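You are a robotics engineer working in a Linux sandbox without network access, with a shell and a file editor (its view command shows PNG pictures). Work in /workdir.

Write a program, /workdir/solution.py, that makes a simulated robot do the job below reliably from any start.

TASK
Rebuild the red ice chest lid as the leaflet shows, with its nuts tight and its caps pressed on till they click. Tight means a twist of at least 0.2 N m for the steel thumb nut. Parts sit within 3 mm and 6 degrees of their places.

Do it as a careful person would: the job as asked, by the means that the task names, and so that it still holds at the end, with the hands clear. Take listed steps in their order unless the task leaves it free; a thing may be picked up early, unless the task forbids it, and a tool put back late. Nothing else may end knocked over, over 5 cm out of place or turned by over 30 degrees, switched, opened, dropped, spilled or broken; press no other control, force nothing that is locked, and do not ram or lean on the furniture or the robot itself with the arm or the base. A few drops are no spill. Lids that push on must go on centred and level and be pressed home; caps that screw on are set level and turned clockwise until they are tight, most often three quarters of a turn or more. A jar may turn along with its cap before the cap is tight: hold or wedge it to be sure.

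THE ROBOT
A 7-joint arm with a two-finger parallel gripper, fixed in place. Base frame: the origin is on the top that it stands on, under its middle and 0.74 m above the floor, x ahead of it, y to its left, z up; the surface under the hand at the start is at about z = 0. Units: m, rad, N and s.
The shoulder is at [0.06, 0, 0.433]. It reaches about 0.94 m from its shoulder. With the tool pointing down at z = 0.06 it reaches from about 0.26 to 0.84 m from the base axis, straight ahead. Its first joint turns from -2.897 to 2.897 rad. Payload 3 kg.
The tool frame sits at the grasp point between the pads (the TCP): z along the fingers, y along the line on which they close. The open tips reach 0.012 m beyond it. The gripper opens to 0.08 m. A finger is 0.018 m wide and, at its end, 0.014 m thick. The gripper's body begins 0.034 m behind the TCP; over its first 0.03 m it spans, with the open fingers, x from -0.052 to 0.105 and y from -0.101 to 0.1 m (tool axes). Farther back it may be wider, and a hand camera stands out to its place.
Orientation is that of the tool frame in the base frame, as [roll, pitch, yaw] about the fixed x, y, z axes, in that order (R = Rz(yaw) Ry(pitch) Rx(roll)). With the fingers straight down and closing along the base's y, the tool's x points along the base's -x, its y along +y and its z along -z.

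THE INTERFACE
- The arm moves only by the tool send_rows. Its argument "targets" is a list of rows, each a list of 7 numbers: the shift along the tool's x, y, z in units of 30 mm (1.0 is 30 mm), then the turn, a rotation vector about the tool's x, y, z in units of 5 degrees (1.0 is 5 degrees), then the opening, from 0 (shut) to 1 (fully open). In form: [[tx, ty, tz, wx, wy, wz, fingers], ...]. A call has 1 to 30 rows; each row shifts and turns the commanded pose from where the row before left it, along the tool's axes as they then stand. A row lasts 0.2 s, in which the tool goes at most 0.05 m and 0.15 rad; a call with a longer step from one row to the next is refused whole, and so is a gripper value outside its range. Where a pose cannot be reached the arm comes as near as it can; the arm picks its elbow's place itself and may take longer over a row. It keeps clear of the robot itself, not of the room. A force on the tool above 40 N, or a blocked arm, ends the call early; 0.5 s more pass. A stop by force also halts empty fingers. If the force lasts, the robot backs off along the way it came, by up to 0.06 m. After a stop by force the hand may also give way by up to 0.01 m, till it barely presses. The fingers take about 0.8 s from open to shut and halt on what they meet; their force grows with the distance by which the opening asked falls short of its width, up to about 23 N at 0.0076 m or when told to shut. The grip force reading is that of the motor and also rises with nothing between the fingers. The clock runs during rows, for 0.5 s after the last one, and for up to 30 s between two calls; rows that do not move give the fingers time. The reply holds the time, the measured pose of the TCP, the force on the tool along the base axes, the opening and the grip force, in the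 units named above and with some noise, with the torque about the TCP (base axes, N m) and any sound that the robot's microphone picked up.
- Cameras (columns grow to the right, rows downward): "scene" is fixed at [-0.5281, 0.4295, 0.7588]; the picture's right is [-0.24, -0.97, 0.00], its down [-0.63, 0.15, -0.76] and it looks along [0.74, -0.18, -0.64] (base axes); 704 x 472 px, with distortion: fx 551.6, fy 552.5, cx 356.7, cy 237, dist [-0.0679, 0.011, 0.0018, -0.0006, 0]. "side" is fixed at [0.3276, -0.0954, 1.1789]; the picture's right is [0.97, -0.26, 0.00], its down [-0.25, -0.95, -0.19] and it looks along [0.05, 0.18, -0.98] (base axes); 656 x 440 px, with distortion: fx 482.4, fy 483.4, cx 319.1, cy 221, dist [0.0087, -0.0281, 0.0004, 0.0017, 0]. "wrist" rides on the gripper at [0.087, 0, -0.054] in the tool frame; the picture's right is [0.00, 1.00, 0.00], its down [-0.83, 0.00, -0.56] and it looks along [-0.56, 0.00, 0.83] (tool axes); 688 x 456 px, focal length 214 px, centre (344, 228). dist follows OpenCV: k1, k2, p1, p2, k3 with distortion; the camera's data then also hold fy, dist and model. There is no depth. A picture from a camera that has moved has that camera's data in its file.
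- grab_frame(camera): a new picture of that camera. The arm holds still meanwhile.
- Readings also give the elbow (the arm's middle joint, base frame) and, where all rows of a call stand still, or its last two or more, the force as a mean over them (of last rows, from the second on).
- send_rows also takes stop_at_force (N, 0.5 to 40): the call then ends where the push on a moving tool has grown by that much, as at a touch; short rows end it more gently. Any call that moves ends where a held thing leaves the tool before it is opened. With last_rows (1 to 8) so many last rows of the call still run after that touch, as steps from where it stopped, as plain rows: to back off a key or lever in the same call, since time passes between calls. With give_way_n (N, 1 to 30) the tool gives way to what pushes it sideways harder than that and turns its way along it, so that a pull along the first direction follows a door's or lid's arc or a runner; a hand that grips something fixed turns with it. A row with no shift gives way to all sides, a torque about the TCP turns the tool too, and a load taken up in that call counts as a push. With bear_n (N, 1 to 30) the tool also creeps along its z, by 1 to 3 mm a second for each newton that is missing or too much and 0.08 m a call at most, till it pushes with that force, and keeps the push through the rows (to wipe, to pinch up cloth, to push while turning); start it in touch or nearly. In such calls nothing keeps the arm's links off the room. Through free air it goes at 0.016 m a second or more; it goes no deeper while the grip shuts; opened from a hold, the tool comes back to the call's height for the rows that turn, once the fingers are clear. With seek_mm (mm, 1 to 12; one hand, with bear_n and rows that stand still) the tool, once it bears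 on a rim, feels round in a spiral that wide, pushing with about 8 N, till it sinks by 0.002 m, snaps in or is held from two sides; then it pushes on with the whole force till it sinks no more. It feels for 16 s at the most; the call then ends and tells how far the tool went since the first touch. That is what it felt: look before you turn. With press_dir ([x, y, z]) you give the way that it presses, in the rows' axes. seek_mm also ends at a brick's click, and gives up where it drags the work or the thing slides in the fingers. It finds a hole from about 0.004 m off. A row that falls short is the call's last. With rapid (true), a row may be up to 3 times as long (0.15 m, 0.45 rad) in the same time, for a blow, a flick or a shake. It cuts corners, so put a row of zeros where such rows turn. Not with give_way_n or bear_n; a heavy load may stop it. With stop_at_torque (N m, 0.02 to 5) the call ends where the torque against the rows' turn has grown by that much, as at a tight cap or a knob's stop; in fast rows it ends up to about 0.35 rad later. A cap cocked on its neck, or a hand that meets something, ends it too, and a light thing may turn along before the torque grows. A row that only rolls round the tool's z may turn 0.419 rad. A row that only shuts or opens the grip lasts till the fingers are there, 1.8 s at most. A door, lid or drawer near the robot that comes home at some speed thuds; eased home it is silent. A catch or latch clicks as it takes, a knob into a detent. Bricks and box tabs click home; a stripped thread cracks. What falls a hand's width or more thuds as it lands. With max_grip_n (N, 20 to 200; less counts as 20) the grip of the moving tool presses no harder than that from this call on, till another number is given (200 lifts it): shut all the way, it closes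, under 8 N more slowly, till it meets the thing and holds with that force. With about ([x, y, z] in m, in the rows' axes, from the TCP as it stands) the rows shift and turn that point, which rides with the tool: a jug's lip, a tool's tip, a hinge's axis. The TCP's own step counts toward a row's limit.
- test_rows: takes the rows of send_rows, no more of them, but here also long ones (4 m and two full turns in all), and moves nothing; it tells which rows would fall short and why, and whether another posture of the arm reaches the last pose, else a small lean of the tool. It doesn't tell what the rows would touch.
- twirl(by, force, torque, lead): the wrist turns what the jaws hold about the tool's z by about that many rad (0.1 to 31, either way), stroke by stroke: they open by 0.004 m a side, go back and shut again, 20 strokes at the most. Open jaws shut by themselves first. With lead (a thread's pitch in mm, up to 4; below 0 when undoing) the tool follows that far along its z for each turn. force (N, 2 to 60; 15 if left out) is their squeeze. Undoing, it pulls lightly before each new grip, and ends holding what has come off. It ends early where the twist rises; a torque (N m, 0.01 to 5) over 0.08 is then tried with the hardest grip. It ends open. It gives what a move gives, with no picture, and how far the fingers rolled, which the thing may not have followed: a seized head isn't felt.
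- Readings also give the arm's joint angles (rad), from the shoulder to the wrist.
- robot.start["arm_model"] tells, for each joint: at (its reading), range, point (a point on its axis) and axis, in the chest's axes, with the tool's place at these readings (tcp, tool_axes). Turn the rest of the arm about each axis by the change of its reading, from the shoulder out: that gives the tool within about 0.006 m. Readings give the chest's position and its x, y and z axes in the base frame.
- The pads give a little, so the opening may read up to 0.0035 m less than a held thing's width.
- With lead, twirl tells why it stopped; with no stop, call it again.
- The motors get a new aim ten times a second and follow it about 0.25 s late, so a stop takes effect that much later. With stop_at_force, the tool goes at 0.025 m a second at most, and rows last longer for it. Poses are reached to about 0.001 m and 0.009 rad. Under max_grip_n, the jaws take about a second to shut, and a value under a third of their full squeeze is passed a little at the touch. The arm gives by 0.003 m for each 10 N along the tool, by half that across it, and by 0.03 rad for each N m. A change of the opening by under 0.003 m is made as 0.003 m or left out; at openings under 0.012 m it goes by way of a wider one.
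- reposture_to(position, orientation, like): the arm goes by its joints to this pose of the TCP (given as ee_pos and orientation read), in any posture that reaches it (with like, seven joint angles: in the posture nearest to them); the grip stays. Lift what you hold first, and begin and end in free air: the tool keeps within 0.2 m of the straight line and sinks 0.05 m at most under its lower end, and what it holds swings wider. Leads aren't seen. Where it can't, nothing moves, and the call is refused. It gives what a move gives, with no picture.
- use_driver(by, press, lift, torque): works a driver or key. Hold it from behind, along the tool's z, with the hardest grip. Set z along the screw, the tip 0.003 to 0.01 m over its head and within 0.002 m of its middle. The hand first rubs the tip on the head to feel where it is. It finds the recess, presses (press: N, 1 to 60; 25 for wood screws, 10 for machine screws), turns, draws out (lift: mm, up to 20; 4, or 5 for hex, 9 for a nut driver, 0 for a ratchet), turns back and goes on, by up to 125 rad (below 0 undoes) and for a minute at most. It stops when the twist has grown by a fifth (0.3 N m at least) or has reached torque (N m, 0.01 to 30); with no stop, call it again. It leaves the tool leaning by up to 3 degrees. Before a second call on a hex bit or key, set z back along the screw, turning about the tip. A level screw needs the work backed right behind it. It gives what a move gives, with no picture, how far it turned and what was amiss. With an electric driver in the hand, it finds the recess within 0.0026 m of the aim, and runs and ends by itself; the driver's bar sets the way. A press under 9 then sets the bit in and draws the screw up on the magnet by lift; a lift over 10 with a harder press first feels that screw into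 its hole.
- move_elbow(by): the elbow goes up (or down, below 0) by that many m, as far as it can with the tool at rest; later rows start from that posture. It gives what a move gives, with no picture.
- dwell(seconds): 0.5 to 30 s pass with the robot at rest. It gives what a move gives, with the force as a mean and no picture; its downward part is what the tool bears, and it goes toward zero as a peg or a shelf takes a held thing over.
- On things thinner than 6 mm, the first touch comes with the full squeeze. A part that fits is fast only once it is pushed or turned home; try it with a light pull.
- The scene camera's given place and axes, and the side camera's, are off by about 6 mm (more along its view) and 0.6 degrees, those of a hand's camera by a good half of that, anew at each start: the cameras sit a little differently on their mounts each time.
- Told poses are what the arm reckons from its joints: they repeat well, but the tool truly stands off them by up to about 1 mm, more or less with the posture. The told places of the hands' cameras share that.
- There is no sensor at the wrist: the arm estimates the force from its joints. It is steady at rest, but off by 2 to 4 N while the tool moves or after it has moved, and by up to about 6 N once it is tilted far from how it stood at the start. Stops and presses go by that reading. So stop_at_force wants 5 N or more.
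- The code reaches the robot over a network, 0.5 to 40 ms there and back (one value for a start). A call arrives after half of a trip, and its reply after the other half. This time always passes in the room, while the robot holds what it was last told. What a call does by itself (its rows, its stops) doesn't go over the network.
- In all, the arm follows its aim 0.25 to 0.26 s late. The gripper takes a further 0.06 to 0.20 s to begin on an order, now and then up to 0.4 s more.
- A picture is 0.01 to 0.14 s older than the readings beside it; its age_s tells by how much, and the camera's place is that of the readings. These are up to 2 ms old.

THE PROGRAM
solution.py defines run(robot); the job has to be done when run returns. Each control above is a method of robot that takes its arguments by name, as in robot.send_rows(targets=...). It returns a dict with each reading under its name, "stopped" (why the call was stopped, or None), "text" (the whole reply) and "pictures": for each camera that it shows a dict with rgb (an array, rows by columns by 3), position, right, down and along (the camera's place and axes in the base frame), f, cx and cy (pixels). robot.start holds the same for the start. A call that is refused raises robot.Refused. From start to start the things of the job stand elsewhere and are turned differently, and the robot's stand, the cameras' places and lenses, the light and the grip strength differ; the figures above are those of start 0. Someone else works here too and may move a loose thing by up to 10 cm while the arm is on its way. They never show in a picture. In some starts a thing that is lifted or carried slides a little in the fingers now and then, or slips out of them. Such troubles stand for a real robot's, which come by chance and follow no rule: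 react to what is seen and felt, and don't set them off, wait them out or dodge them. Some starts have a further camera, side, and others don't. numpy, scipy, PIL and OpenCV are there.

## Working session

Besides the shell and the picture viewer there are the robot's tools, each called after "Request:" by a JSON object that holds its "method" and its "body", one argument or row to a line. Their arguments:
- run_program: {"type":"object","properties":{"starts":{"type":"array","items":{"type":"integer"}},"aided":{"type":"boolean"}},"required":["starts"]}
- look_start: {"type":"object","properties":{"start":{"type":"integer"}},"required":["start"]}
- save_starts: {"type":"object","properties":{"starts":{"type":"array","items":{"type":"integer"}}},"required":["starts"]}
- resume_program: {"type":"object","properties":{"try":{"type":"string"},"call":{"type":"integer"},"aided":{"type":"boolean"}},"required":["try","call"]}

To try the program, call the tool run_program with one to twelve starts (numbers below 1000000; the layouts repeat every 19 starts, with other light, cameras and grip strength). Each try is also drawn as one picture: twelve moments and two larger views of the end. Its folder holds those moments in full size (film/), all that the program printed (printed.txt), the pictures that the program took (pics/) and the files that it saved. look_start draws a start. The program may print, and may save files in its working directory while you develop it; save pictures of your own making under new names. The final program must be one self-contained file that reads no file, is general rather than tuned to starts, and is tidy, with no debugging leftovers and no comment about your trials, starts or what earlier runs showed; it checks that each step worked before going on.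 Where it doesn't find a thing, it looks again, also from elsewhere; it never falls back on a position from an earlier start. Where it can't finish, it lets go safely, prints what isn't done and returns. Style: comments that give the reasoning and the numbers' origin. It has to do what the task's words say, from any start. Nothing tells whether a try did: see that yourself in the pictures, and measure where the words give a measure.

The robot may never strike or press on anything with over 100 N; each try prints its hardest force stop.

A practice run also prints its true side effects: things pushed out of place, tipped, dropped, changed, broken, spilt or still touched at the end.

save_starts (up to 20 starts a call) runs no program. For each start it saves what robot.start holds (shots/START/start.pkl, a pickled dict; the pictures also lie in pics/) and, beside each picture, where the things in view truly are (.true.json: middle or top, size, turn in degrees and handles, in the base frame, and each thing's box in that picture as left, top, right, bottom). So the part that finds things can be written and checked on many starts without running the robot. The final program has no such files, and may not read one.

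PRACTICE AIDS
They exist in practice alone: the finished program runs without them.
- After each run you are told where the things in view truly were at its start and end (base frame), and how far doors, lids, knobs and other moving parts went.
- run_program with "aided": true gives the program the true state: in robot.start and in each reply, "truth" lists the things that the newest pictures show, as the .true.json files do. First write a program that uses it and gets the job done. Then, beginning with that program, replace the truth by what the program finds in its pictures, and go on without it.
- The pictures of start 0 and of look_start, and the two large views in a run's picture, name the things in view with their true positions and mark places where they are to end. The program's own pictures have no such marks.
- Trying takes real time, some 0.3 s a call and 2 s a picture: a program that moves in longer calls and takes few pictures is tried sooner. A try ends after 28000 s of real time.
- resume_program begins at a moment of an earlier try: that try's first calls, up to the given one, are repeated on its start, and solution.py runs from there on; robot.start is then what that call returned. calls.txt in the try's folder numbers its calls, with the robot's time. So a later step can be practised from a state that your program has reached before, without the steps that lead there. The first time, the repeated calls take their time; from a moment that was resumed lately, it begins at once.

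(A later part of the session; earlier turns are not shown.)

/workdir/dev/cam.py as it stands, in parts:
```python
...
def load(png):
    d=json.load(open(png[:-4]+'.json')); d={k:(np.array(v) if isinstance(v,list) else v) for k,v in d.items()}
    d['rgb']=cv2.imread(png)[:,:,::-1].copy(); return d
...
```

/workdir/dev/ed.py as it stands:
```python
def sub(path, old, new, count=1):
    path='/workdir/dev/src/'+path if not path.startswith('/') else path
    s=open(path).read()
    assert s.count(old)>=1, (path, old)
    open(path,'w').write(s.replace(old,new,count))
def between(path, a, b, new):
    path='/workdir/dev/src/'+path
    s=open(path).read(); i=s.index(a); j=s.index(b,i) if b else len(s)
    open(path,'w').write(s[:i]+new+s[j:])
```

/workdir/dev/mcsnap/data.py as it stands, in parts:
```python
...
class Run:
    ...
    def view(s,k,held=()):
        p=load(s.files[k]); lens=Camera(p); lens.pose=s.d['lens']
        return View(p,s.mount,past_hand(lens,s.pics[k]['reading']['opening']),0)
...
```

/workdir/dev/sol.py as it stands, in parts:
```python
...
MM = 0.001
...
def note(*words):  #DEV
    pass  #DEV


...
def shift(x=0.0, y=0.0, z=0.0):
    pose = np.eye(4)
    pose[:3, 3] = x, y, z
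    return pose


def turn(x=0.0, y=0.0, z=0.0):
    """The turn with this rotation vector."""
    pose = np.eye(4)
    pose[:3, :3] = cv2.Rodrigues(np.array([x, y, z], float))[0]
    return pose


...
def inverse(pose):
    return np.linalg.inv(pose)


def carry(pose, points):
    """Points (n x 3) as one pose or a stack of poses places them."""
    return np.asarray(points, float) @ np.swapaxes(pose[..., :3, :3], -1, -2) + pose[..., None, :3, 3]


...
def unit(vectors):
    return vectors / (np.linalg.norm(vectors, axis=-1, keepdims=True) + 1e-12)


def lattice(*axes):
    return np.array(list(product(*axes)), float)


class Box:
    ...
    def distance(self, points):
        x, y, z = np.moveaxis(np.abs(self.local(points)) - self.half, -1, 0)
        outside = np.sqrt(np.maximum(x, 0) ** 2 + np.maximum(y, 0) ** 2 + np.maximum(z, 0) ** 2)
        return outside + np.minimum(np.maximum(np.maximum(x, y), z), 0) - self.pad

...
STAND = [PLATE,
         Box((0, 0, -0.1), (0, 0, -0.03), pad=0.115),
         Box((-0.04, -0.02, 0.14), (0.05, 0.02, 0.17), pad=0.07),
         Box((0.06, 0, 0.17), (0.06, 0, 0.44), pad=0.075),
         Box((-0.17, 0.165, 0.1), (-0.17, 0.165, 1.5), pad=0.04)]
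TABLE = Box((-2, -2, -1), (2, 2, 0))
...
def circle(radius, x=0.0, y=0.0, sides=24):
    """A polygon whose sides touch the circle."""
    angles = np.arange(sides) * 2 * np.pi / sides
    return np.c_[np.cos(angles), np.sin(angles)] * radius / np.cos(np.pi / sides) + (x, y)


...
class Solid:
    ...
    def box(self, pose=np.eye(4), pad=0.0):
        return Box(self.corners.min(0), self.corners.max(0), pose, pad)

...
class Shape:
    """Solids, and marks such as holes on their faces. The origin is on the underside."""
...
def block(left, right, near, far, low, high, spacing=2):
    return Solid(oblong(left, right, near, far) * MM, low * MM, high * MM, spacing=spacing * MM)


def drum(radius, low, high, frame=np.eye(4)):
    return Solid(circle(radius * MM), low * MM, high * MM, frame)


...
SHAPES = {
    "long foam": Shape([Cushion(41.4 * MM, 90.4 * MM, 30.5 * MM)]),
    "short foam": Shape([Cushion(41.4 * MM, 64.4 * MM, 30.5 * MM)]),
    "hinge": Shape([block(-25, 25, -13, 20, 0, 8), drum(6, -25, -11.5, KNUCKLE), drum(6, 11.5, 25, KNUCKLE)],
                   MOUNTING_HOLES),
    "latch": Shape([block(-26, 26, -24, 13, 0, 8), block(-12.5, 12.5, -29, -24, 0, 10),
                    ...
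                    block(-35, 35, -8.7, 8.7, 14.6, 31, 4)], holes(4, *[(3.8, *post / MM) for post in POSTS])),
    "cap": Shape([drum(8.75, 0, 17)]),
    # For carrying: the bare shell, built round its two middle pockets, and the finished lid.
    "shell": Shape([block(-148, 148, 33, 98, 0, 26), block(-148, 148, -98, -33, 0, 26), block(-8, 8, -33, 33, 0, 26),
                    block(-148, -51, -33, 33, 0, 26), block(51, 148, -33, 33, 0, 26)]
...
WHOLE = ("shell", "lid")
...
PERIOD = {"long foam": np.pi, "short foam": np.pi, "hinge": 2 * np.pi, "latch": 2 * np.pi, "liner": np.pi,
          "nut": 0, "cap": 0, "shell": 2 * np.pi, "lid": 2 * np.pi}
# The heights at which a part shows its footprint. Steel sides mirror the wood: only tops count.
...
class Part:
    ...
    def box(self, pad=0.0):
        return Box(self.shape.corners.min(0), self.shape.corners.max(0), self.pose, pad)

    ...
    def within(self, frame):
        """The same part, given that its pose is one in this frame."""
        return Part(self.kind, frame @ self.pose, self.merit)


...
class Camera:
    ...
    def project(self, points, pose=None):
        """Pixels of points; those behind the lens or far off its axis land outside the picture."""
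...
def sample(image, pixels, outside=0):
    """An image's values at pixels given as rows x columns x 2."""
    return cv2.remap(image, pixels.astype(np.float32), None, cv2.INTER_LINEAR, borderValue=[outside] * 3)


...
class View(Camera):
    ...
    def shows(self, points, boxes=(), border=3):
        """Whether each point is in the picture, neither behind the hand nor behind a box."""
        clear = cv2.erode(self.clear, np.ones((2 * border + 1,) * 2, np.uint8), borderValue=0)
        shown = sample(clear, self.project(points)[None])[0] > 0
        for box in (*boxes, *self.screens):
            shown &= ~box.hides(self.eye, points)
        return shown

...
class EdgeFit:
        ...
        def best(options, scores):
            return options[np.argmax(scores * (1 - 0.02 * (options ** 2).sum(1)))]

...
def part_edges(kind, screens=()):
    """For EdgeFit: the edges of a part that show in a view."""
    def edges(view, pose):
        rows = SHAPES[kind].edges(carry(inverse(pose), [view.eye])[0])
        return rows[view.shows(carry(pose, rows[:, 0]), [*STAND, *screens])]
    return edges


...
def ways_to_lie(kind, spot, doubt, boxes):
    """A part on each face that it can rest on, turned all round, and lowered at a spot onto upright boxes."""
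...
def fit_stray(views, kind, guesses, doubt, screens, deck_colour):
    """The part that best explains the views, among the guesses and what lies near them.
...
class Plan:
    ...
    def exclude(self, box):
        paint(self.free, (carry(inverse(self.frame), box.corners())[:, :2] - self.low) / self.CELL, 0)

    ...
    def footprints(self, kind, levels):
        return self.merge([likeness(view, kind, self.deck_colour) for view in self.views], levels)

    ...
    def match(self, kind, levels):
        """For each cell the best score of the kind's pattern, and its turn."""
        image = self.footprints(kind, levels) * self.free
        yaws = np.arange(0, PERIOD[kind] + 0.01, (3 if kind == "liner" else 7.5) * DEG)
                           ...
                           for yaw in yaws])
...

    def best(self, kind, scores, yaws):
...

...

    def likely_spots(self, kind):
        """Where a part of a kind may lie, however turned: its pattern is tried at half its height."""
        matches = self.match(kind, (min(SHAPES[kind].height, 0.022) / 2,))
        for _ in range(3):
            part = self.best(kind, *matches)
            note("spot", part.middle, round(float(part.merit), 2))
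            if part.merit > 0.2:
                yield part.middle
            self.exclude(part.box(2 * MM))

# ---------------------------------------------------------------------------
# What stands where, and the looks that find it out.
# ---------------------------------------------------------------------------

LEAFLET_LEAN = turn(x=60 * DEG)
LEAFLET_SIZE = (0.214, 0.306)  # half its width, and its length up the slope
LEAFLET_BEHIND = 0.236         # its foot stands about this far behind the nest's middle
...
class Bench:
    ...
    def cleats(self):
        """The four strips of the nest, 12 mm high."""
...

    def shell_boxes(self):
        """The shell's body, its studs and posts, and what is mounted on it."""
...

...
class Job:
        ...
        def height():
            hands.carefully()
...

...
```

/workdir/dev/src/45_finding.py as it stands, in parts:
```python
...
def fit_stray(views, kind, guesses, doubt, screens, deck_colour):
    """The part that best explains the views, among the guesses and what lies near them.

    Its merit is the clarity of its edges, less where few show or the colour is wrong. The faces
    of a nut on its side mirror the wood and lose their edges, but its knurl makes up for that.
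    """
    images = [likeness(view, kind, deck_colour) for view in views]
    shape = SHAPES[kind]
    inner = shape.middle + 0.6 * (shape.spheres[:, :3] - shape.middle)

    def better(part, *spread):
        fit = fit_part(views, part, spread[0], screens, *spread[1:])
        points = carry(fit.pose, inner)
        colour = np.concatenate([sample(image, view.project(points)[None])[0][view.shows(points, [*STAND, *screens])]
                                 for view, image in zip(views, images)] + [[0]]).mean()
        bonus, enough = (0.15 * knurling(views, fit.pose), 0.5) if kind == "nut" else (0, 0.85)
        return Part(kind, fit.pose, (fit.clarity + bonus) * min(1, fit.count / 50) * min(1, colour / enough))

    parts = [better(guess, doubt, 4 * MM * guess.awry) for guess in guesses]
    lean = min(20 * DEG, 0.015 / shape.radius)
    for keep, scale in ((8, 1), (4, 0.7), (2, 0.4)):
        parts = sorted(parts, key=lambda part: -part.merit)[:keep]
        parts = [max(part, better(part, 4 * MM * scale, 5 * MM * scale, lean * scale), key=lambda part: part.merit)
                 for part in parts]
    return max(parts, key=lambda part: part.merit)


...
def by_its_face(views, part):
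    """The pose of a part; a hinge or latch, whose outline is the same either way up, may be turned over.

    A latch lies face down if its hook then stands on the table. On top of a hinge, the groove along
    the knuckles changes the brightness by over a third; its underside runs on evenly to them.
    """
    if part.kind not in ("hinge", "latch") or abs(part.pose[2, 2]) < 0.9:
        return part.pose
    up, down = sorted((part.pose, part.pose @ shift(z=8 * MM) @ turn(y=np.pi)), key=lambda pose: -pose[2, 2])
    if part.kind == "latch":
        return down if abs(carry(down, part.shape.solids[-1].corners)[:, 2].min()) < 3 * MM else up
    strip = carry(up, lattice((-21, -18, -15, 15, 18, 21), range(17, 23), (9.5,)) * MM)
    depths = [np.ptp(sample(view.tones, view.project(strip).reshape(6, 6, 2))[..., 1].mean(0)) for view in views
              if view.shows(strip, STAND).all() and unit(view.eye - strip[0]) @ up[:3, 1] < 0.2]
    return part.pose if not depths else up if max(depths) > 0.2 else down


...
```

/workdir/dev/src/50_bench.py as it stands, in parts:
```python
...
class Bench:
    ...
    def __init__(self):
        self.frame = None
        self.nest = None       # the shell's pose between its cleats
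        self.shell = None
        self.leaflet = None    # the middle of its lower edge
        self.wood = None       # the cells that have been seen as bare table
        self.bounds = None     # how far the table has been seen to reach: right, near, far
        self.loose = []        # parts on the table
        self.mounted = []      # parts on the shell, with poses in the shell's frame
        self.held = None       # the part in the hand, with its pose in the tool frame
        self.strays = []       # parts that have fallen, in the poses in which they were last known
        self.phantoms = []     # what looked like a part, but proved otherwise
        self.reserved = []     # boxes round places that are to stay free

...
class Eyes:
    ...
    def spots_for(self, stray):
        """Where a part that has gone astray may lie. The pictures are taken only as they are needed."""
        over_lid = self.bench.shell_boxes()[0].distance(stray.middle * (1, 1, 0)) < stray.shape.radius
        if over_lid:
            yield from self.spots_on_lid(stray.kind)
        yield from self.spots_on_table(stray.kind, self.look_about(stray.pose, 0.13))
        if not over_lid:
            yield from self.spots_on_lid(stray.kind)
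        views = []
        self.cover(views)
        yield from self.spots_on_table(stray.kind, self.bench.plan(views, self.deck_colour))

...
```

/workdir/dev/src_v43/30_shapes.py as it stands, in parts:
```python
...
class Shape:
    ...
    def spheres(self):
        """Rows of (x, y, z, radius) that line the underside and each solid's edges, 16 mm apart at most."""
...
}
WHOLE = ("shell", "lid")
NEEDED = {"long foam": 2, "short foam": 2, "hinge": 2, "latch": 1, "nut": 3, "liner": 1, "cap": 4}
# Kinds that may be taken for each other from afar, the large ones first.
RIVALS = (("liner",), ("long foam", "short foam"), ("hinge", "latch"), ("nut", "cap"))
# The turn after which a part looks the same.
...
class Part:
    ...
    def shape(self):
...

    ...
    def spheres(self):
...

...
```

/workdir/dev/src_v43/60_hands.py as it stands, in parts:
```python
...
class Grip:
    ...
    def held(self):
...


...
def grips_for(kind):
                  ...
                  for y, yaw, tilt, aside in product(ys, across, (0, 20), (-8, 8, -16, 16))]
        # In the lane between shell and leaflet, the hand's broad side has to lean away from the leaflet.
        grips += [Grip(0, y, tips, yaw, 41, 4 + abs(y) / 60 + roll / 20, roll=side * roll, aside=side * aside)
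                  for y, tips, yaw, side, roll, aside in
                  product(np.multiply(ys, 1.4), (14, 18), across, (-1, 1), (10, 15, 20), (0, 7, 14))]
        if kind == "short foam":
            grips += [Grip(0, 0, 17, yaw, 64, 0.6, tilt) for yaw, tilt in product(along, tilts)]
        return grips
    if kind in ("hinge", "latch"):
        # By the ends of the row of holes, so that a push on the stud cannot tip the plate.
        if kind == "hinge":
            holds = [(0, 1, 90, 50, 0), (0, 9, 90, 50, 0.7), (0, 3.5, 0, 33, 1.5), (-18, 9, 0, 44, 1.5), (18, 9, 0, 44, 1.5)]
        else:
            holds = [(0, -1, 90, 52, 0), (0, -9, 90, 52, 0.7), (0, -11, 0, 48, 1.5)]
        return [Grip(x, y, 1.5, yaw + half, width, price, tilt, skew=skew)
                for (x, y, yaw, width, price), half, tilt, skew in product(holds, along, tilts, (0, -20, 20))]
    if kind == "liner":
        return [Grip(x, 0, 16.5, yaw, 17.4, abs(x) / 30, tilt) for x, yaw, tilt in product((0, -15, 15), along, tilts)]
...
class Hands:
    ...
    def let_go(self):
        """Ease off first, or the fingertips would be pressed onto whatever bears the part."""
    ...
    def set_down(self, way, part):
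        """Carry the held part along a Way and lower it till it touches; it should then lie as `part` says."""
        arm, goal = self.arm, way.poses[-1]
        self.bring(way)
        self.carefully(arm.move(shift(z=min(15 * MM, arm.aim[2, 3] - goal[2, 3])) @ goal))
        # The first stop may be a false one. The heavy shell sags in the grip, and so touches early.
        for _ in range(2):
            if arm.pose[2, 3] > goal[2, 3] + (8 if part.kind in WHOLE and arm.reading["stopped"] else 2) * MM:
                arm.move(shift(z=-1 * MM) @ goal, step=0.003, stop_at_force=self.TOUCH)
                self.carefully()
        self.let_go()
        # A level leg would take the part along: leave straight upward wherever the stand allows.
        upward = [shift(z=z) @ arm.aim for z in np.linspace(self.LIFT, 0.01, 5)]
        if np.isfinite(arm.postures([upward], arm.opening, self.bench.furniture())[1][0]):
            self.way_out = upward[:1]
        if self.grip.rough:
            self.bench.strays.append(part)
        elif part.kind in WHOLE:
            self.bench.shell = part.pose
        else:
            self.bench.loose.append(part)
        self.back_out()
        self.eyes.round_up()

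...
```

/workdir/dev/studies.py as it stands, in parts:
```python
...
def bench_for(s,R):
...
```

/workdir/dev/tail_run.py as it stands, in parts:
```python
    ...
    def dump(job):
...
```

View /workdir/dev/plan.png

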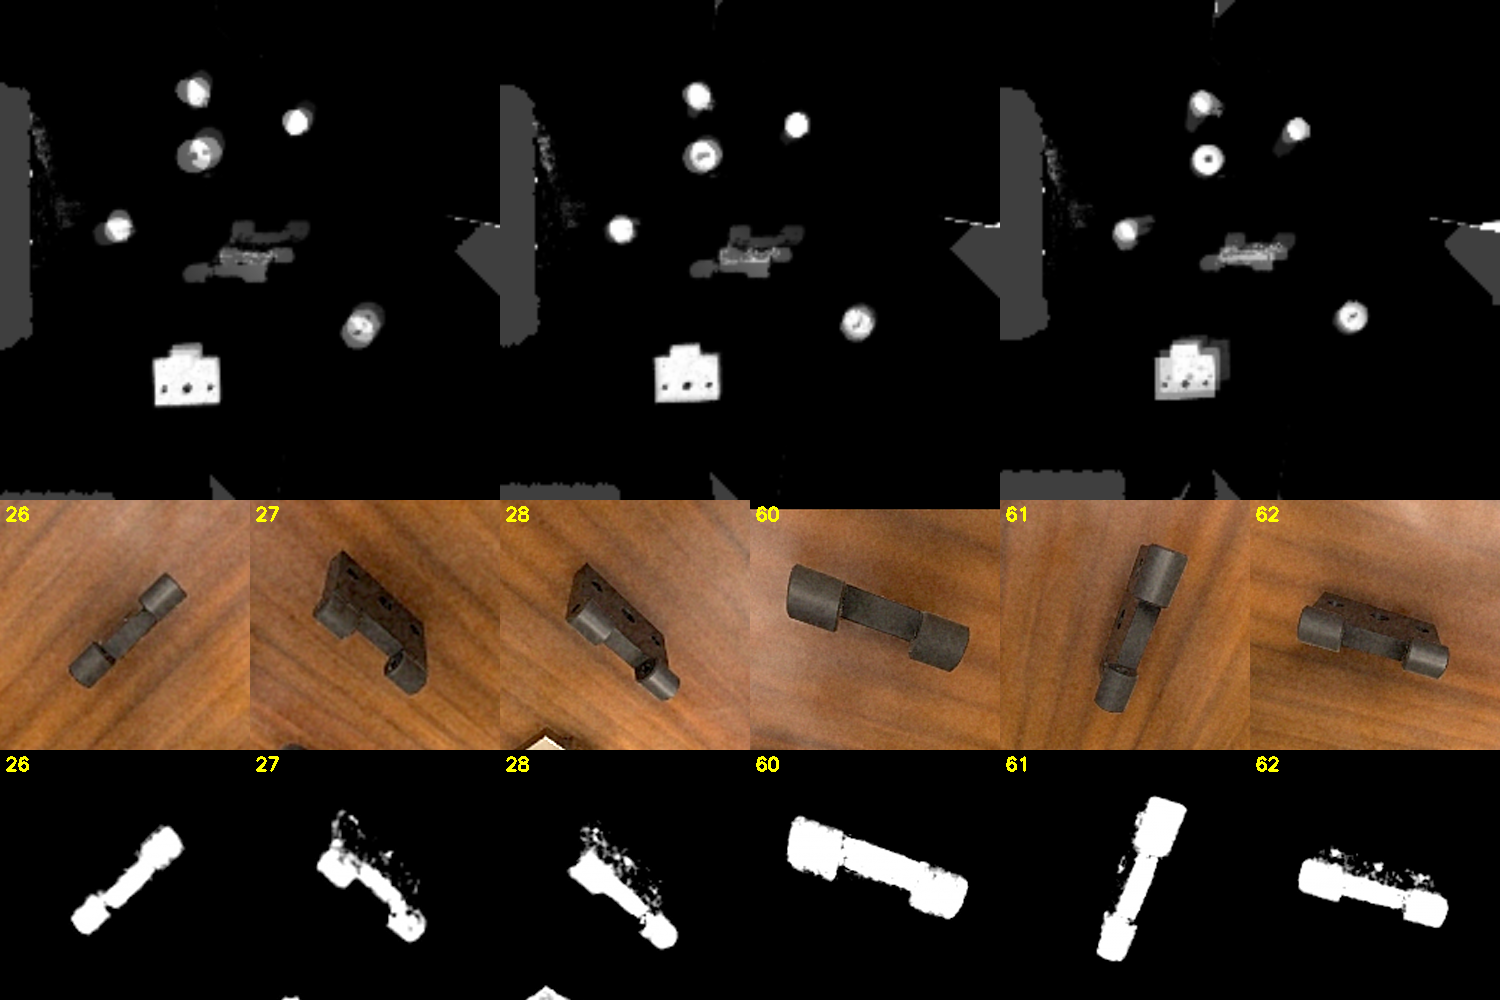

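```bash
cd /workdir/dev; cat > t_h9.py <<'EOF'
from studies import *
H=pickle.load(open('hinges2.pkl','rb')); runs={}; o=[]
R=Run('029_start141'); runs[R.name]=R
p=pickle.load(open('h7.pkl','rb')); up=sorted((p, p @ shift(z=8 * MM) @ turn(y=np.pi)), key=lambda pose: -pose[2, 2])[0]
H=list(H)+[(R.name,k,up,0) for k in (3,4,5)]
ys=np.arange(12,27.1,1)
rows=[]
for name,k,pose,sup in H:
    R=runs.get(name) or Run(name); runs[name]=R; view=R.view(k)
    strip = carry(pose, lattice((-21, -18, -15, 15, 18, 21), np.arange(12,27.1,0.5), (9.5,)) * MM)
    if view.shows(strip, STAND).all():
        t=sample(view.tones, view.project(strip).reshape(6, -1, 2))[..., 1].mean(0)
        rows.append((float(unit(view.eye - strip[0]) @ pose[:3, 1]),sup,name,k,t-t[:8].mean(),np.linalg.norm(view.eye-strip[0])))
pickle.dump(rows,open('h9.pkl','wb'))
print(len(rows))
for e,sup,name,k,t,d in sorted(rows,key=lambda r:r[0]):
    if sup==0 or hash((name,k))%4==0: print(f'{e:5.2f} {d:.2f}', 'FLIP' if sup==0 else '    ', ' '.join(f'{x*100:4.0f}' for x in t[::2]))
EOF
PYTHONHASHSEED=1 python3 t_h9.py; sed -n 420,500p src/70_job.py; cat src/80_run.py
```

```text
87
-0.60 0.17         3    1   -1   -2   -3   -7  -24  -52  -61  -51  -37  -20   -1   12   11   -2
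-0.60 0.17        -1   -1    1    1   -1   -5  -18  -44  -53  -43  -30  -16    1   15   17    5
-0.60 0.17         1    0   -0   -1   -2   -6  -12  -14   -4   16   36   52   57   49   31   12
-0.59 0.16         3    1   -1   -1   -2   -7  -24  -53  -69  -61  -40  -17    4   15   14    2
-0.59 0.17         1    1    0   -1   -2   -5  -16  -32  -29  -14   -1   11   21   25   17    3
-0.59 0.17         5    3   -1   -4   -5   -9  -12   -6   11   31   48   56   51   34   14   -0
-0.58 0.16         3    1   -0   -2   -5   -6  -11  -20  -11   11   33   49   54   43   19   -3
-0.58 0.16         1    1   -0   -1   -1   -5  -19  -40  -50  -44  -31  -16   -2    3    1   -5
-0.57 0.17         3    1   -1   -2   -3   -5  -10  -11    3   26   43   51   49   35   14   -0
-0.56 0.17         5    3   -1   -4   -6   -8  -17  -29  -14   14   40   58   56   37   15   -4
-0.18 0.18 FLIP    1   -0   -0    0   -2   -5   -3   -7   -3    2   -3   -9    6    1  -27  -50
-0.09 0.18 FLIP   -0    0   -1    0    1   -1   -1   -5   -9   -0   -3  -19   -5    2  -20  -53
-0.06 0.18 FLIP   -1    0   -0    1    1    1    1   -8   -4    2   -8  -21   -2   -3  -32  -65
-0.06 0.14 FLIP    0   -1    0    1   -1    0   -1   -3   -9    3    4   -8    9    8  -20  -46
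-0.02 0.14 FLIP    2   -0   -1   -0    1    2    2   -1  -11    5    6  -14    5    7  -19  -47
-0.02 0.14 FLIP   -2    0    1    0   -1   -1   -2   -6  -10   -3   -5  -27  -15   -9  -30  -53
 0.05 0.16         2    1   -0   -1   -2   -4   -5  -11  -43  -59  -47  -19    0    1    1   -1
 0.12 0.14 FLIP   -2    0   -1    1    4    7    8   -3   13   13  -13    4   23   13  -16  -36
 0.47 0.15        -0   -0    0    1    1   -1   -2   -0    3  -17  -17   -6   14   39   43   36
 0.48 0.15         2    2   -0   -2   -3   -5   -9  -11  -11  -22  -20   -7    9   22   18    0
 0.49 0.16         1    1   -1   -1   -0   -1   -1   -3   -6  -14  -15   -6   12   38   55   51
 0.49 0.16         1    1    0   -1   -3   -3   -5   -4   -5  -19  -16   -4   15   42   63   65
 0.50 0.16         2    1   -0   -2   -2   -3   -4   -4   -2   -3   -0   12   30   42   43   37
 0.51 0.15         3    2    0   -4   -4   -4   -7   -3    6    1   -1   10   34   53   59   57
            if not hands.feels(held.kind, hands.grip):
                hands.hold(None)
                fallen = held.within(arm.pose)
                if held.kind in WHOLE:
                    bench.shell = level(*fallen.pose[:2, 3], heading(fallen.pose))
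                else:
                    bench.strays.append(fallen)
        hands.back_out()
        if bench.held:
            hands.carefully()
            seat = next((seat for seat in STEPS if seat.kind == held.kind and seat not in bench.mounted), None)
            hands.put_aside(self.onward(seat) if seat else lambda grip: 0.0)
        arm.set_fingers(WIDE)
        eyes.round_up()
        if isinstance(trouble, Missing):
            eyes.search(trouble.place)
        if held:
            eyes.follow_shell()

    def persist(self, step, tries=10):
        """Do a step, and after any trouble tidy up and try again."""
        trouble = None
        for _ in range(tries):
            try:
                if trouble:
                    self.recover(trouble)
                return step()
            except Trouble as caught:
                trouble = caught
                say(f"{trouble}; trying again")
        raise trouble

    def mount(self, seat):
        def step():
            if seat not in self.bench.mounted:
                if not self.fell_into(seat):
                    self.install(seat, self.fetch(seat))
                self.confirm(seat)
        self.persist(step)

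    def vacate(self, area):
        """Move all parts off an area."""
        def inside(part):
            return part.awry or area.distance(part.spheres[:, :3]).min() < 4 * MM
        self.hands.clear(inside)

    def endangered(self):
        """The small parts that the hand could hardly get at once the lid has grown."""
        bench = self.bench
        near = [part for part in bench.loose if not PERIOD[part.kind] and apart(part.pose, bench.shell) < 0.25]
        bench.mounted = STEPS
        reaches = [self.hands.plan_pick(part, ignoring=bench.loose) for part in near]
        bench.mounted = []
        return [part for part, reach in zip(near, reaches) if reach is None or reach.way.cost > 3]

    def rebuild(self):
        """Follow the leaflet. Where the robot's stand overhangs the nest, the work is done beside it."""
        bench, hands, eyes = self.bench, self.hands, self.eyes
        eyes.survey(eyes.find_shell())
        eyes.portraits = self.persist(eyes.follow_shell)
        self.persist(eyes.take_stock)
        bench.reserved.append(Part("lid", bench.nest).box(0.04))
        cramped = self.hardship(bench.nest) >= Hands.REGRIP
        if cramped:
            site = self.choose_site()
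            area = Part("lid", site).box(0.015)
            bench.reserved.append(area)
            self.persist(lambda: self.vacate(area))
            self.persist(lambda: self.move_whole("shell", [site]))
            eyes.portraits = self.persist(eyes.follow_shell)
        self.persist(lambda: hands.clear(self.endangered().__contains__))
        for seat in STEPS:
            self.mount(seat)
        if cramped:
            landing = self.persist(lambda: self.move_whole("lid", *self.landings()))
            self.persist(lambda: self.push_home(landing), 4)

    def finish(self):
        """Leave the hand empty, open and well clear of the work."""
        arm, hands, bench = self.arm, self.hands, self.bench
        hands.back_out()
        if bench.held and hands.feels(bench.held.kind, hands.grip):
            with suppress(Trouble):
                hands.put_aside()
        if bench.held and hands.feels(bench.held.kind, hands.grip):   # with no free spot, onto whatever is below
            above = arm.aim
            arm.move(shift(z=-above[2, 3] + TIP) @ above, step=0.005, stop_at_force=Hands.TOUCH)
            hands.let_go()
            arm.move(above)
        hands.hold(None)
        arm.set_fingers(WIDE)
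        if bench.shell is not None:
            poses = self.eyes.aims((*bench.shell[:2, 3], DECK), (0.32,))
            self.eyes.look(poses, np.maximum(poses[:, 2, 3] - 0.18, 0))

    def undone(self):
        left = [seat.kind for seat in STEPS if seat not in self.bench.mounted]
        if self.bench.shell is not None and apart(self.bench.shell, self.bench.nest) > 0.01:
            left.append("the lid back in its nest")
        return left


def run(robot):
    job = Job(robot)
    try:
        job.rebuild()
    except Trouble as trouble:
        print(f"Stopped, because {trouble}. Not done: {', '.join(job.undone()) or 'the last check'}.")
    else:
        print("The lid is rebuilt.")
    try:
        job.finish()
    except Trouble as trouble:
        print(f"The hand could not withdraw: {trouble}.")
```

```bash
cd /workdir/dev; cat > t_h10.py <<'EOF'
from studies import *
rows=pickle.load(open('h9.pkl','rb')); ys=np.arange(12,27.1,0.5)
for sig in (0.7,1,1.3):
  for lo,hi in ((17,22),(17,23),(17,24),(18,24)):
    def m(t):
        s=(ys>=lo)&(ys<=hi); return np.ptp(gaussian_filter1d(t[s],sig*2))
    print(sig,lo,hi,'flip',np.round(sorted(m(r[4]) for r in rows if r[1]==0)[-3:],2),'up<0.2',np.round(sorted(m(r[4]) for r in rows if r[1] and r[0]<0.2)[:5],2),'up>0.2',np.round(sorted(m(r[4]) for r in rows if r[1] and r[0]>0.2)[:5],2))
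print(np.round(sorted(r[0] for r in rows if r[1]),2))
EOF
python3 t_h10.py
```

```text
0.7 17 22 flip [0.09 0.11 0.13] up<0.2 [0.22 0.27 0.27 0.27 0.27] up>0.2 [0.03 0.06 0.07 0.08 0.08]
0.7 17 23 flip [0.15 0.17 0.19] up<0.2 [0.31 0.35 0.36 0.38 0.38] up>0.2 [0.05 0.06 0.07 0.08 0.1 ]
0.7 17 24 flip [0.15 0.18 0.19] up<0.2 [0.36 0.39 0.41 0.42 0.44] up>0.2 [0.14 0.17 0.18 0.19 0.2 ]
0.7 18 24 flip [0.13 0.17 0.19] up<0.2 [0.36 0.37 0.39 0.39 0.39] up>0.2 [0.14 0.17 0.18 0.19 0.2 ]
1 17 22 flip [0.07 0.07 0.08] up<0.2 [0.16 0.2  0.2  0.2  0.21] up>0.2 [0.02 0.05 0.05 0.06 0.07]
1 17 23 flip [0.11 0.14 0.16] up<0.2 [0.25 0.29 0.29 0.3  0.32] up>0.2 [0.03 0.05 0.05 0.06 0.07]
1 17 24 flip [0.11 0.12 0.17] up<0.2 [0.3  0.33 0.34 0.37 0.38] up>0.2 [0.1  0.13 0.14 0.14 0.15]
1 18 24 flip [0.09 0.11 0.15] up<0.2 [0.28 0.29 0.3  0.3  0.32] up>0.2 [0.09 0.13 0.14 0.14 0.15]
1.3 17 22 flip [0.04 0.04 0.05] up<0.2 [0.11 0.13 0.14 0.15 0.15] up>0.2 [0.02 0.03 0.03 0.04 0.06]
1.3 17 23 flip [0.09 0.11 0.13] up<0.2 [0.18 0.22 0.23 0.24 0.24] up>0.2 [0.01 0.04 0.04 0.05 0.06]
1.3 17 24 flip [0.08 0.1  0.15] up<0.2 [0.25 0.26 0.27 0.29 0.3 ] up>0.2 [0.07 0.08 0.09 0.1  0.11]
1.3 18 24 flip [0.06 0.07 0.13] up<0.2 [0.19 0.2  0.22 0.24 0.25] up>0.2 [0.06 0.08 0.09 0.1  0.11]
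[-0.76 -0.6  -0.6  -0.6  -0.6  -0.6  -0.6  -0.6  -0.6  -0.6  -0.6  -0.6  -0.6  -0.6  -0.59 -0.59 -0.59 -0.59 -0.59 -0.59 -0.59 -0.59 -0.59 -0.59 -0.59 -0.59 -0.59 -0.59
 -0.59 -0.59 -0.59 -0.59 -0.59 -0.58 -0.58 -0.58 -0.58 -0.58 -0.58 -0.58 -0.58 -0.58 -0.58 -0.58 -0.58 -0.58 -0.57 -0.57 -0.57 -0.57 -0.57 -0.56 -0.56 -0.56 -0.55 -0.53
 -0.38 -0.37  0.03  0.05  0.07  0.1   0.47  0.47  0.48  0.48  0.48  0.49  0.49  0.49  0.49  0.5   0.5   0.5   0.5   0.5   0.51  0.51  0.51  0.51]
```

```bash
cd /workdir/dev; cp -r src src_v44; python3 - <<'EOF'
from ed import *
sub('45_finding.py','''    A latch lies face down if its hook then stands on the table. On top of a hinge, the groove along
    the knuckles changes the brightness by over a third; its underside runs on evenly to them.
''','''    A latch lies face down if its hook then stands on the table. On top of a hinge, a broad groove
    along the knuckles changes the brightness by over a third; its underside has only fine seams there.
''')
sub('45_finding.py','''    strip = carry(up, lattice((-21, -18, -15, 15, 18, 21), range(17, 23), (9.5,)) * MM)
    depths = [np.ptp(sample(view.tones, view.project(strip).reshape(6, 6, 2))[..., 1].mean(0)) for view in views
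              if view.shows(strip, STAND).all() and unit(view.eye - strip[0]) @ up[:3, 1] < 0.2]
    return part.pose if not depths else up if max(depths) > 0.2 else down
''','''    strip = carry(up, lattice((-21, -18, -15, 15, 18, 21), np.arange(17, 24.1, 0.5), (9.5,)) * MM)
    profiles = [sample(view.tones, view.project(strip).reshape(6, -1, 2))[..., 1].mean(0) for view in views
                if view.shows(strip, STAND).all() and unit(view.eye - strip[0]) @ up[:3, 1] < 0.2]
    if not profiles:
        return part.pose
    return up if np.ptp(gaussian_filter1d(profiles, 2), axis=1).mean() > 0.23 else down
''')
sub('45_finding.py','''    Its merit is the clarity of its edges, less where few show or the colour is wrong. The faces
    of a nut on its side mirror the wood and lose their edges, but its knurl makes up for that.
''','''    Its merit is the clarity of its edges, less where few show or the colour is wrong. Steel faces
    that stand upright mirror the wood: a plate on its edge shows its colour on top alone, and a
    nut on its side loses edges too, for which its knurl makes up.
''')
sub('45_finding.py','''        points = carry(fit.pose, inner)
''','''        points = carry(fit.pose, inner)
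        if kind in PLATES and abs(fit.pose[2, 2]) < 0.5:
            points = carry(fit.pose, shape.spheres[:, :3])
            points = points[points[:, 2] > points[:, 2].max() - 3 * MM]
''')
sub('45_finding.py','''    if part.kind not in ("hinge", "latch") or abs''','''    if part.kind not in PLATES or abs''')
sub('30_shapes.py','''WHOLE = ("shell", "lid")
''','''WHOLE, PLATES = ("shell", "lid"), ("hinge", "latch")
''')
sub('30_shapes.py','''("long foam", "short foam"), ("hinge", "latch"), ("nut", "cap"))''','''("long foam", "short foam"), PLATES, ("nut", "cap"))''')
sub('60_hands.py','''    if kind in ("hinge", "latch"):
''','''    if kind in PLATES:
''')
EOF
grep -n '"hinge", "latch"' src/*; sed -n 60,157p src/30_shapes.py; sed -n 205,243p src/30_shapes.py
```

```text
src/30_shapes.py:175:WHOLE, PLATES = ("shell", "lid"), ("hinge", "latch")
src/30_shapes.py:238:         + [Part(kind, shift(*stud, DECK)) for kind, stud in zip(("hinge", "hinge", "latch"), STUDS)]

    def edges(self, eye):
        facing = (self.normals @ eye > self.offsets)[self.faces].sum(1)
        return self.rows[(facing == 1) | ((facing == 2) & self.creases)]

    def covers(self, eye, points):
        """Whether each point lies in this solid, or behind it as seen from the eye."""
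        inside = self.offsets + 0.1 * MM - points @ self.normals.T
        rate = (eye - points) @ self.normals.T
        reach = inside / np.where(np.abs(rate) < 1e-12, 1e-12, rate)
        return np.where(rate < 0, reach, 0).max(1).clip(0) < np.where(rate >= 0, reach, 1).min(1)


class Cushion(Solid):
    """A block whose edges are rounded off. Only its outline in a picture is sharp."""

    def __init__(self, width, length, height, rounding=3.6 * MM):
        super().__init__(centred(width, length), 0, height, spacing=3 * MM)
        self.rounding = rounding
        inner = np.array([width, length, height]) / 2 - rounding
        off_corners = (np.abs((self.rows[:, 0] - (0, 0, height / 2)) * self.rows[:, 1]) < inner).all(1)
        self.rows, self.faces = self.rows[off_corners], self.faces[off_corners]
        self.rows[:, 2] = self.normals[self.faces].sum(1)
        self.rows[:, 0] -= rounding * self.rows[:, 2]

    def edges(self, eye):
        inner_faces = self.normals @ eye > self.offsets - self.rounding
        rows = self.rows[inner_faces[self.faces].sum(1) == 1]
        outward = unit(np.cross(rows[:, 1], rows[:, 0] - eye))
        rows[:, 2] = outward * np.sign((outward * rows[:, 2]).sum(1, keepdims=True))
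        rows[:, 0] += self.rounding * rows[:, 2]
        return rows


class Shape:
    """Solids, and marks such as holes on their faces. The origin is on the underside."""

    def __init__(self, solids, marks=()):
        self.solids = solids
        self.marks = np.concatenate([np.empty((0, 3, 3)), *marks])
        self.corners = np.vstack([solid.corners for solid in solids])
        self.middle = (self.corners.min(0) + self.corners.max(0)) / 2
        self.radius, self.height = np.linalg.norm(self.corners[:, :2], axis=1).max(), self.corners[:, 2].max()

    def edges(self, eye):
        """Rows of (point, tangent, outward normal) for all that shows from the eye."""
        rows = []
        for own, shown in [(None, self.marks)] + [(solid, solid.edges(eye)) for solid in self.solids]:
            for solid in self.solids:
                if solid is not own:
                    shown = shown[~solid.covers(eye, shown[:, 0])]
            rows.append(shown)
        return np.concatenate(rows)

    @cached_property
    def spheres(self):
        """Rows of (x, y, z, radius) that line the underside and each solid's edges, 16 mm apart at most."""
        rows = []
        for box in (solid.box() for solid in self.solids):
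            inner = np.maximum(box.half - 3.5 * MM, 0)
            centres = lattice(*[np.linspace(-half, half, 1 + int(np.ceil(half / 0.008))) for half in inner])
            on_edge, centres = (np.abs(centres) == inner).sum(1) > 1, carry(box.frame, centres)
            rows += [(*centre, 4 * MM) for centre in centres[on_edge | (centres[:, 2] < 5 * MM)]]
        return np.array(sorted(rows, key=lambda row: (row[0] // 0.04, row[1])))


def holes(length, *circles):
    """Both mouths of holes (radius, x, y) that run up from the underside, just off the faces."""
    return [along_outline(circle(*(np.array(hole) * MM), sides=12), z * MM, 1)[0]
            for hole, z in product(circles, (-0.2, length + 0.2))]


def block(left, right, near, far, low, high, spacing=2):
    return Solid(oblong(left, right, near, far) * MM, low * MM, high * MM, spacing=spacing * MM)


def drum(radius, low, high, frame=np.eye(4)):
    return Solid(circle(radius * MM), low * MM, high * MM, frame)


# The shell's frame: on the table under its middle, x along it and y toward its hinge side.
DECK = 26 * MM
POCKET_FLOOR = 8 * MM
STUD_TOP = 43 * MM
POCKETS = [(-88.5 * MM, 92 * MM), (-29.5 * MM, 66 * MM), (29.5 * MM, 66 * MM), (88.5 * MM, 92 * MM)]  # x, length
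POCKET_WIDTH = 43 * MM
STUDS = np.array([(-85, 77), (85, 77), (0, -77)]) * MM
POSTS = lattice((-129, 129), (-32, 32)) * MM
RIM = along_outline(centred(292 * MM, 192 * MM), DECK, 6 * MM, corner=15 * MM)[0]
POCKET_RIMS = [along_outline(centred(POCKET_WIDTH, length, x), DECK, 6 * MM, corner=4 * MM)[0] * [[1], [1], [-1]]
               for x, length in POCKETS]
SHELL_SIZE = np.array([148 * MM, 98 * MM, DECK])

KNUCKLE = shift(0, 25 * MM, 6 * MM) @ turn(y=np.pi / 2)
MOUNTING_HOLES = holes(8, (3.85, 0, 0), (2.9, -18, 0), (2.9, 18, 0))
SHAPES = {
    "long foam": Shape([Cushion(41.4 * MM, 90.4 * MM, 30.5 * MM)]),
    "short foam": Shape([Cushion(41.4 * MM, 64.4 * MM, 30.5 * MM)]),

    @property
    def awry(self):
        """Whether it lies otherwise than flat on the table."""
        return self.kind not in WHOLE and (self.pose[2, 2] < 0.999 or self.pose[2, 3] > 1 * MM)

    @property
    def spheres(self):
        return np.c_[carry(self.pose, self.shape.spheres[:, :3]), self.shape.spheres[:, 3]]

    def box(self, pad=0.0):
        return Box(self.shape.corners.min(0), self.shape.corners.max(0), self.pose, pad)

    def boxes(self, pad=0.0):
        return [solid.box(self.pose, pad) for solid in self.shape.solids]

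    def among(self, others, reach):
        """How many of the others have their middles within `reach` of this one's."""
        return sum(np.linalg.norm(self.middle - other.middle) < reach for other in others)

    def doubt(self):
        """Have a flat part checked once more."""
        if not self.awry:
            self.merit = min(self.merit, 0.9)

    def within(self, frame):
        """The same part, given that its pose is one in this frame."""
        return Part(self.kind, frame @ self.pose, self.merit)


# The leaflet's order, with each part's seat in the shell's frame. The nuts sit on the 8 mm plates
# of hinges and latch, the caps on the liner's 4 mm flanges.
STEPS = ([Part("long foam" if length > 0.08 else "short foam", shift(x, 0, POCKET_FLOOR)) for x, length in POCKETS]
         + [Part(kind, shift(*stud, DECK)) for kind, stud in zip(("hinge", "hinge", "latch"), STUDS)]
         + [Part("nut", shift(*stud, DECK + 8 * MM)) for stud in STUDS]
         + [Part("liner", shift(z=DECK))]
         + [Part("cap", shift(*post, DECK + 4 * MM)) for post in POSTS])
```

```bash
cd /workdir/dev; python3 - <<'EOF'
from ed import *
sub('30_shapes.py','''    "cap": Shape([drum(8.75, 0, 17)]),
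''','''    "cap": Shape([drum(8.75, 0, 17)]),
    "standing plate": Shape([block(-24, 24, -4.5, 4.5, 0, 42)]),   # a hinge or latch on any of its edges
''')
sub('30_shapes.py','''          "nut": 0, "cap": 0, "shell"''','''          "nut": 0, "cap": 0, "standing plate": np.pi, "shell"''')
between('45_finding.py','    def likely_spots(self, kind):',None,'''    def likely_spots(self, kind):
        """Where a part of a kind may lie, however turned: its pattern is tried at half its height.

        A standing plate shows only its top edge. That narrow pattern fits more by chance, and counts less.
        """
        matches = {kind: self.match(kind, (min(SHAPES[kind].height, 0.022) / 2,))}
        if kind in PLATES:
            scores, yaws = self.match("standing plate", (SHAPES["standing plate"].height,))
            matches["standing plate"] = 0.6 * scores, yaws
        for _ in range(3):
            part = max((self.best(shape, *matches[shape]) for shape in matches), key=lambda part: part.merit)
            note("spot", part.kind, part.middle, round(float(part.merit), 2))
            if part.merit > 0.2:
                yield part.middle
            self.exclude(part.box(2 * MM))
''')
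EOF
tail -c 300 src/45_finding.py | cat -A | tail -5; cd /workdir; bash dev/build.sh dev/tail_log.py dev/tail_run.py; cd dev; cat > t_h8.py <<'EOF'
from studies import *
import sol
sol.note=lambda *w: print('#',*w)
R=Run('029_start141')
s=dict(pics=[26,27,28],step=4); b=bench_for(s,R); views=[R.view(k) for k in (26,27,28)]
b.loose=[Part(*p) for p in R.d['end']['loose']]
plan=b.plan(views,R.deck,shift(0.655,-0.247,0),0.29)
for p in b.loose:
    if p.merit>0.55: plan.exclude(p.box(3*MM))
spots=list(plan.likely_spots('hinge'))
views=[R.view(k) for k in (60,61,62)]; boxes=b.shell_boxes(); t=time.time()
g=list(ways_to_lie('hinge',spots[0],0.01,[TABLE]+b.cleats()+boxes)); print(len(g))
p=fit_stray(views,'hinge',g,0.01,boxes,R.deck); print(p.merit,p.pose.round(3),p.middle,time.time()-t)
def crop(v,p,part,half=0.05):
    p=np.array(p); c=v.project(p[None])[0]; h=half*v.focal[0]/np.linalg.norm(v.eye-p); s=220/h
    im=cv2.warpAffine(v.rgb,np.array([[s,0,220-s*c[0]],[0,s,220-s*c[1]]]),(440,440),flags=cv2.INTER_CUBIC)
    im=(255*(1.8*im/255).clip(0,1)**0.8).astype(np.uint8)[...,::-1].copy()
    for q in v.project(carry(part.pose,part_edges(part.kind)(v,part.pose)[:,0])): cv2.circle(im,tuple(((q-c)*s+220).round().astype(int)),1,(0,255,0),-1)
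    return im
cv2.imwrite('plan.png',np.hstack([crop(v,p.middle,p) for v in views]))
EOF
python3 t_h8.py
```

```text
            part = max((self.best(shape, *matches[shape]) for shape in matches), key=lambda part: part.merit)$
            note("spot", part.kind, part.middle, round(float(part.merit), 2))$
            if part.merit > 0.2:$
                yield part.middle$
            self.exclude(part.box(2 * MM))$
# spot standing plate [ 0.78 -0.41  0.02] 0.41
# spot standing plate [ 0.85 -0.1   0.02] 0.37
# spot standing plate [ 0.65 -0.25  0.02] 0.36
165
0.20513918007872536 [[ 0.04  0.17  0.98  0.78]
 [-0.05 -0.98  0.17 -0.4 ]
 [ 1.   -0.05 -0.04  0.03]
 [ 0.    0.    0.    1.  ]] [ 0.79 -0.4   0.02] 23.18059730529785
```

View /workdir/dev/plan.png

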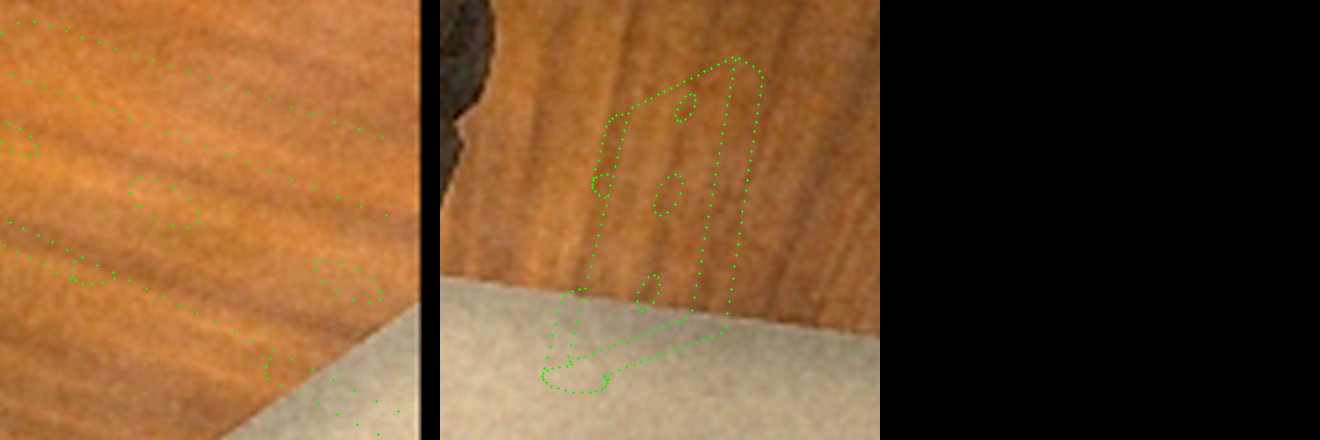

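```bash
cd /workdir/dev; python3 - <<'EOF'
from ed import *
between('45_finding.py','    def likely_spots(self, kind):',None,'''    def likely_spots(self, kind):
        """Where a part of a kind may lie, however turned: its pattern is tried at half its height.

        A standing plate shows only its top edge. So does the foot of a wall, up to 7 cm into the plan.
        """
        tries = [(kind, self.match(kind, (min(SHAPES[kind].height, 0.022) / 2,)))] * 3
        if kind in PLATES:
            scores, yaws = self.match("standing plate", (SHAPES["standing plate"].height,))
            inner = binary_erosion(np.ones_like(self.free), iterations=int(0.07 / self.CELL))
            tries.append(("standing plate", (0.6 * scores * inner, yaws)))
        for shape, matches in tries:
            part = self.best(shape, *matches)
            note("spot", part.kind, part.middle, round(float(part.merit), 2))
            if part.merit > 0.2:
                yield part.middle
                self.exclude(part.box(2 * MM))
''')
sub('50_bench.py','''        over_lid = self.bench.shell_boxes()[0].distance(stray.middle * (1, 1, 0)) < stray.shape.radius
        if over_lid:
''','''        over_lid = self.bench.shell_boxes()[0].distance(stray.middle * (1, 1, 0)) < stray.shape.radius
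        if stray is self.bench.released:
            yield stray.middle
        if over_lid:
''')
sub('50_bench.py','''        self.phantoms = []  ''','''        self.released = None   # the one of them that was last set down in a rough grip
        self.phantoms = []  ''')
sub('60_hands.py','''        self.let_go()
        # A level leg''','''        if self.grip.rough:
            self.bench.released = self.bench.held.within(arm.pose)
        self.let_go()
        # A level leg''')
sub('60_hands.py','''            self.bench.strays.append(part)
        elif part.kind in WHOLE:''','''            self.bench.strays.append(self.bench.released)
        elif part.kind in WHOLE:''')
EOF
cd /workdir; bash dev/build.sh dev/tail_log.py dev/tail_run.py; cd dev; sed -i 's/spots\[0\]/spots[-1]/' t_h8.py; python3 t_h8.py
```

```text
# spot hinge [ 0.81 -0.44  0.01] 0.27
# spot hinge [ 0.86 -0.07  0.01] 0.25
# spot hinge [ 0.43 -0.44  0.01] 0.23
# spot standing plate [ 0.78 -0.41  0.02] 0.41
165
0.20513918007872536 [[ 0.04  0.17  0.98  0.78]
 [-0.05 -0.98  0.17 -0.4 ]
 [ 1.   -0.05 -0.04  0.03]
 [ 0.    0.    0.    1.  ]] [ 0.79 -0.4   0.02] 24.518176555633545
```

View /workdir/dev/plan.png

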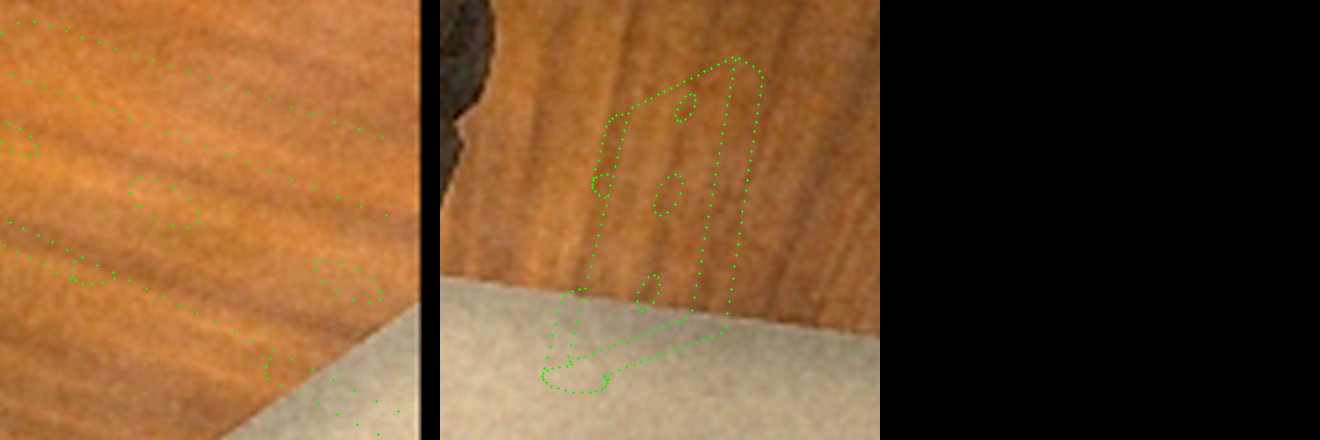

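```bash
cd /workdir/dev; cat > t_h11.py <<'EOF'
from studies import *
R=Run('029_start141')
s=dict(pics=[26,27,28],step=4); b=bench_for(s,R); views=[R.view(k) for k in (26,27,28)]
print(b.bounds, carry(inverse(b.frame),[(0.78,-0.41,0),(0.85,-0.1,0),(0.655,-0.247,0)]))
plan=b.plan(views,R.deck,shift(0.655,-0.247,0),0.29)
ims=[cv2.resize((255*plan.footprints('hinge',(z,))).astype(np.uint8)[::-1],None,fx=2,fy=2) for z in (0.006,0.042)]
top=cv2.cvtColor(np.hstack(ims),cv2.COLOR_GRAY2BGR)
bot=np.hstack([cv2.resize(v.rgb[...,::-1].astype(np.uint8),None,fx=0.6,fy=0.6) for v in views])
w=max(top.shape[1],bot.shape[1])
cv2.imwrite('plan.png',np.vstack([cv2.copyMakeBorder(i,0,0,0,w-i.shape[1],0) for i in (top,bot)]))
EOF
python3 t_h11.py; grep -n -A14 "def table_mask" src/40_vision.py
```

```text
[np.float64(0.6200000000000013), np.float64(-0.37999999999999956), np.float64(0.44000000000000117)] [[0.53 0.   0.  ]
 [0.36 0.27 0.  ]
 [0.33 0.03 0.  ]]
88:    def table_mask(self, screens):
89-        """The usable pixels whose rays reach the table's level without meeting a box."""
90-        columns, rows = np.meshgrid(*[np.arange(2, size, 4) for size in self.size])
91-        ground = self.meets(np.stack([columns, rows], -1), 0)
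92-        hidden = np.any([box.hides(self.eye, ground) for box in (*screens, *self.screens)], 0).astype(np.uint8)
93-        return self.clear * (cv2.resize(hidden * 255, tuple(self.size.tolist())) < 40)
94-
95-    @cached_property
96-    def tones(self):
97-        return np.log(cv2.GaussianBlur(self.rgb, (0, 0), 0.7) + 3)
98-
99-    @property
100-    def redness(self):
101-        """About 0.7 on the wooden table, lit or shaded, and 0.1 on the parts."""
102-        return self.tones[..., 0] - self.tones[..., 1]
```

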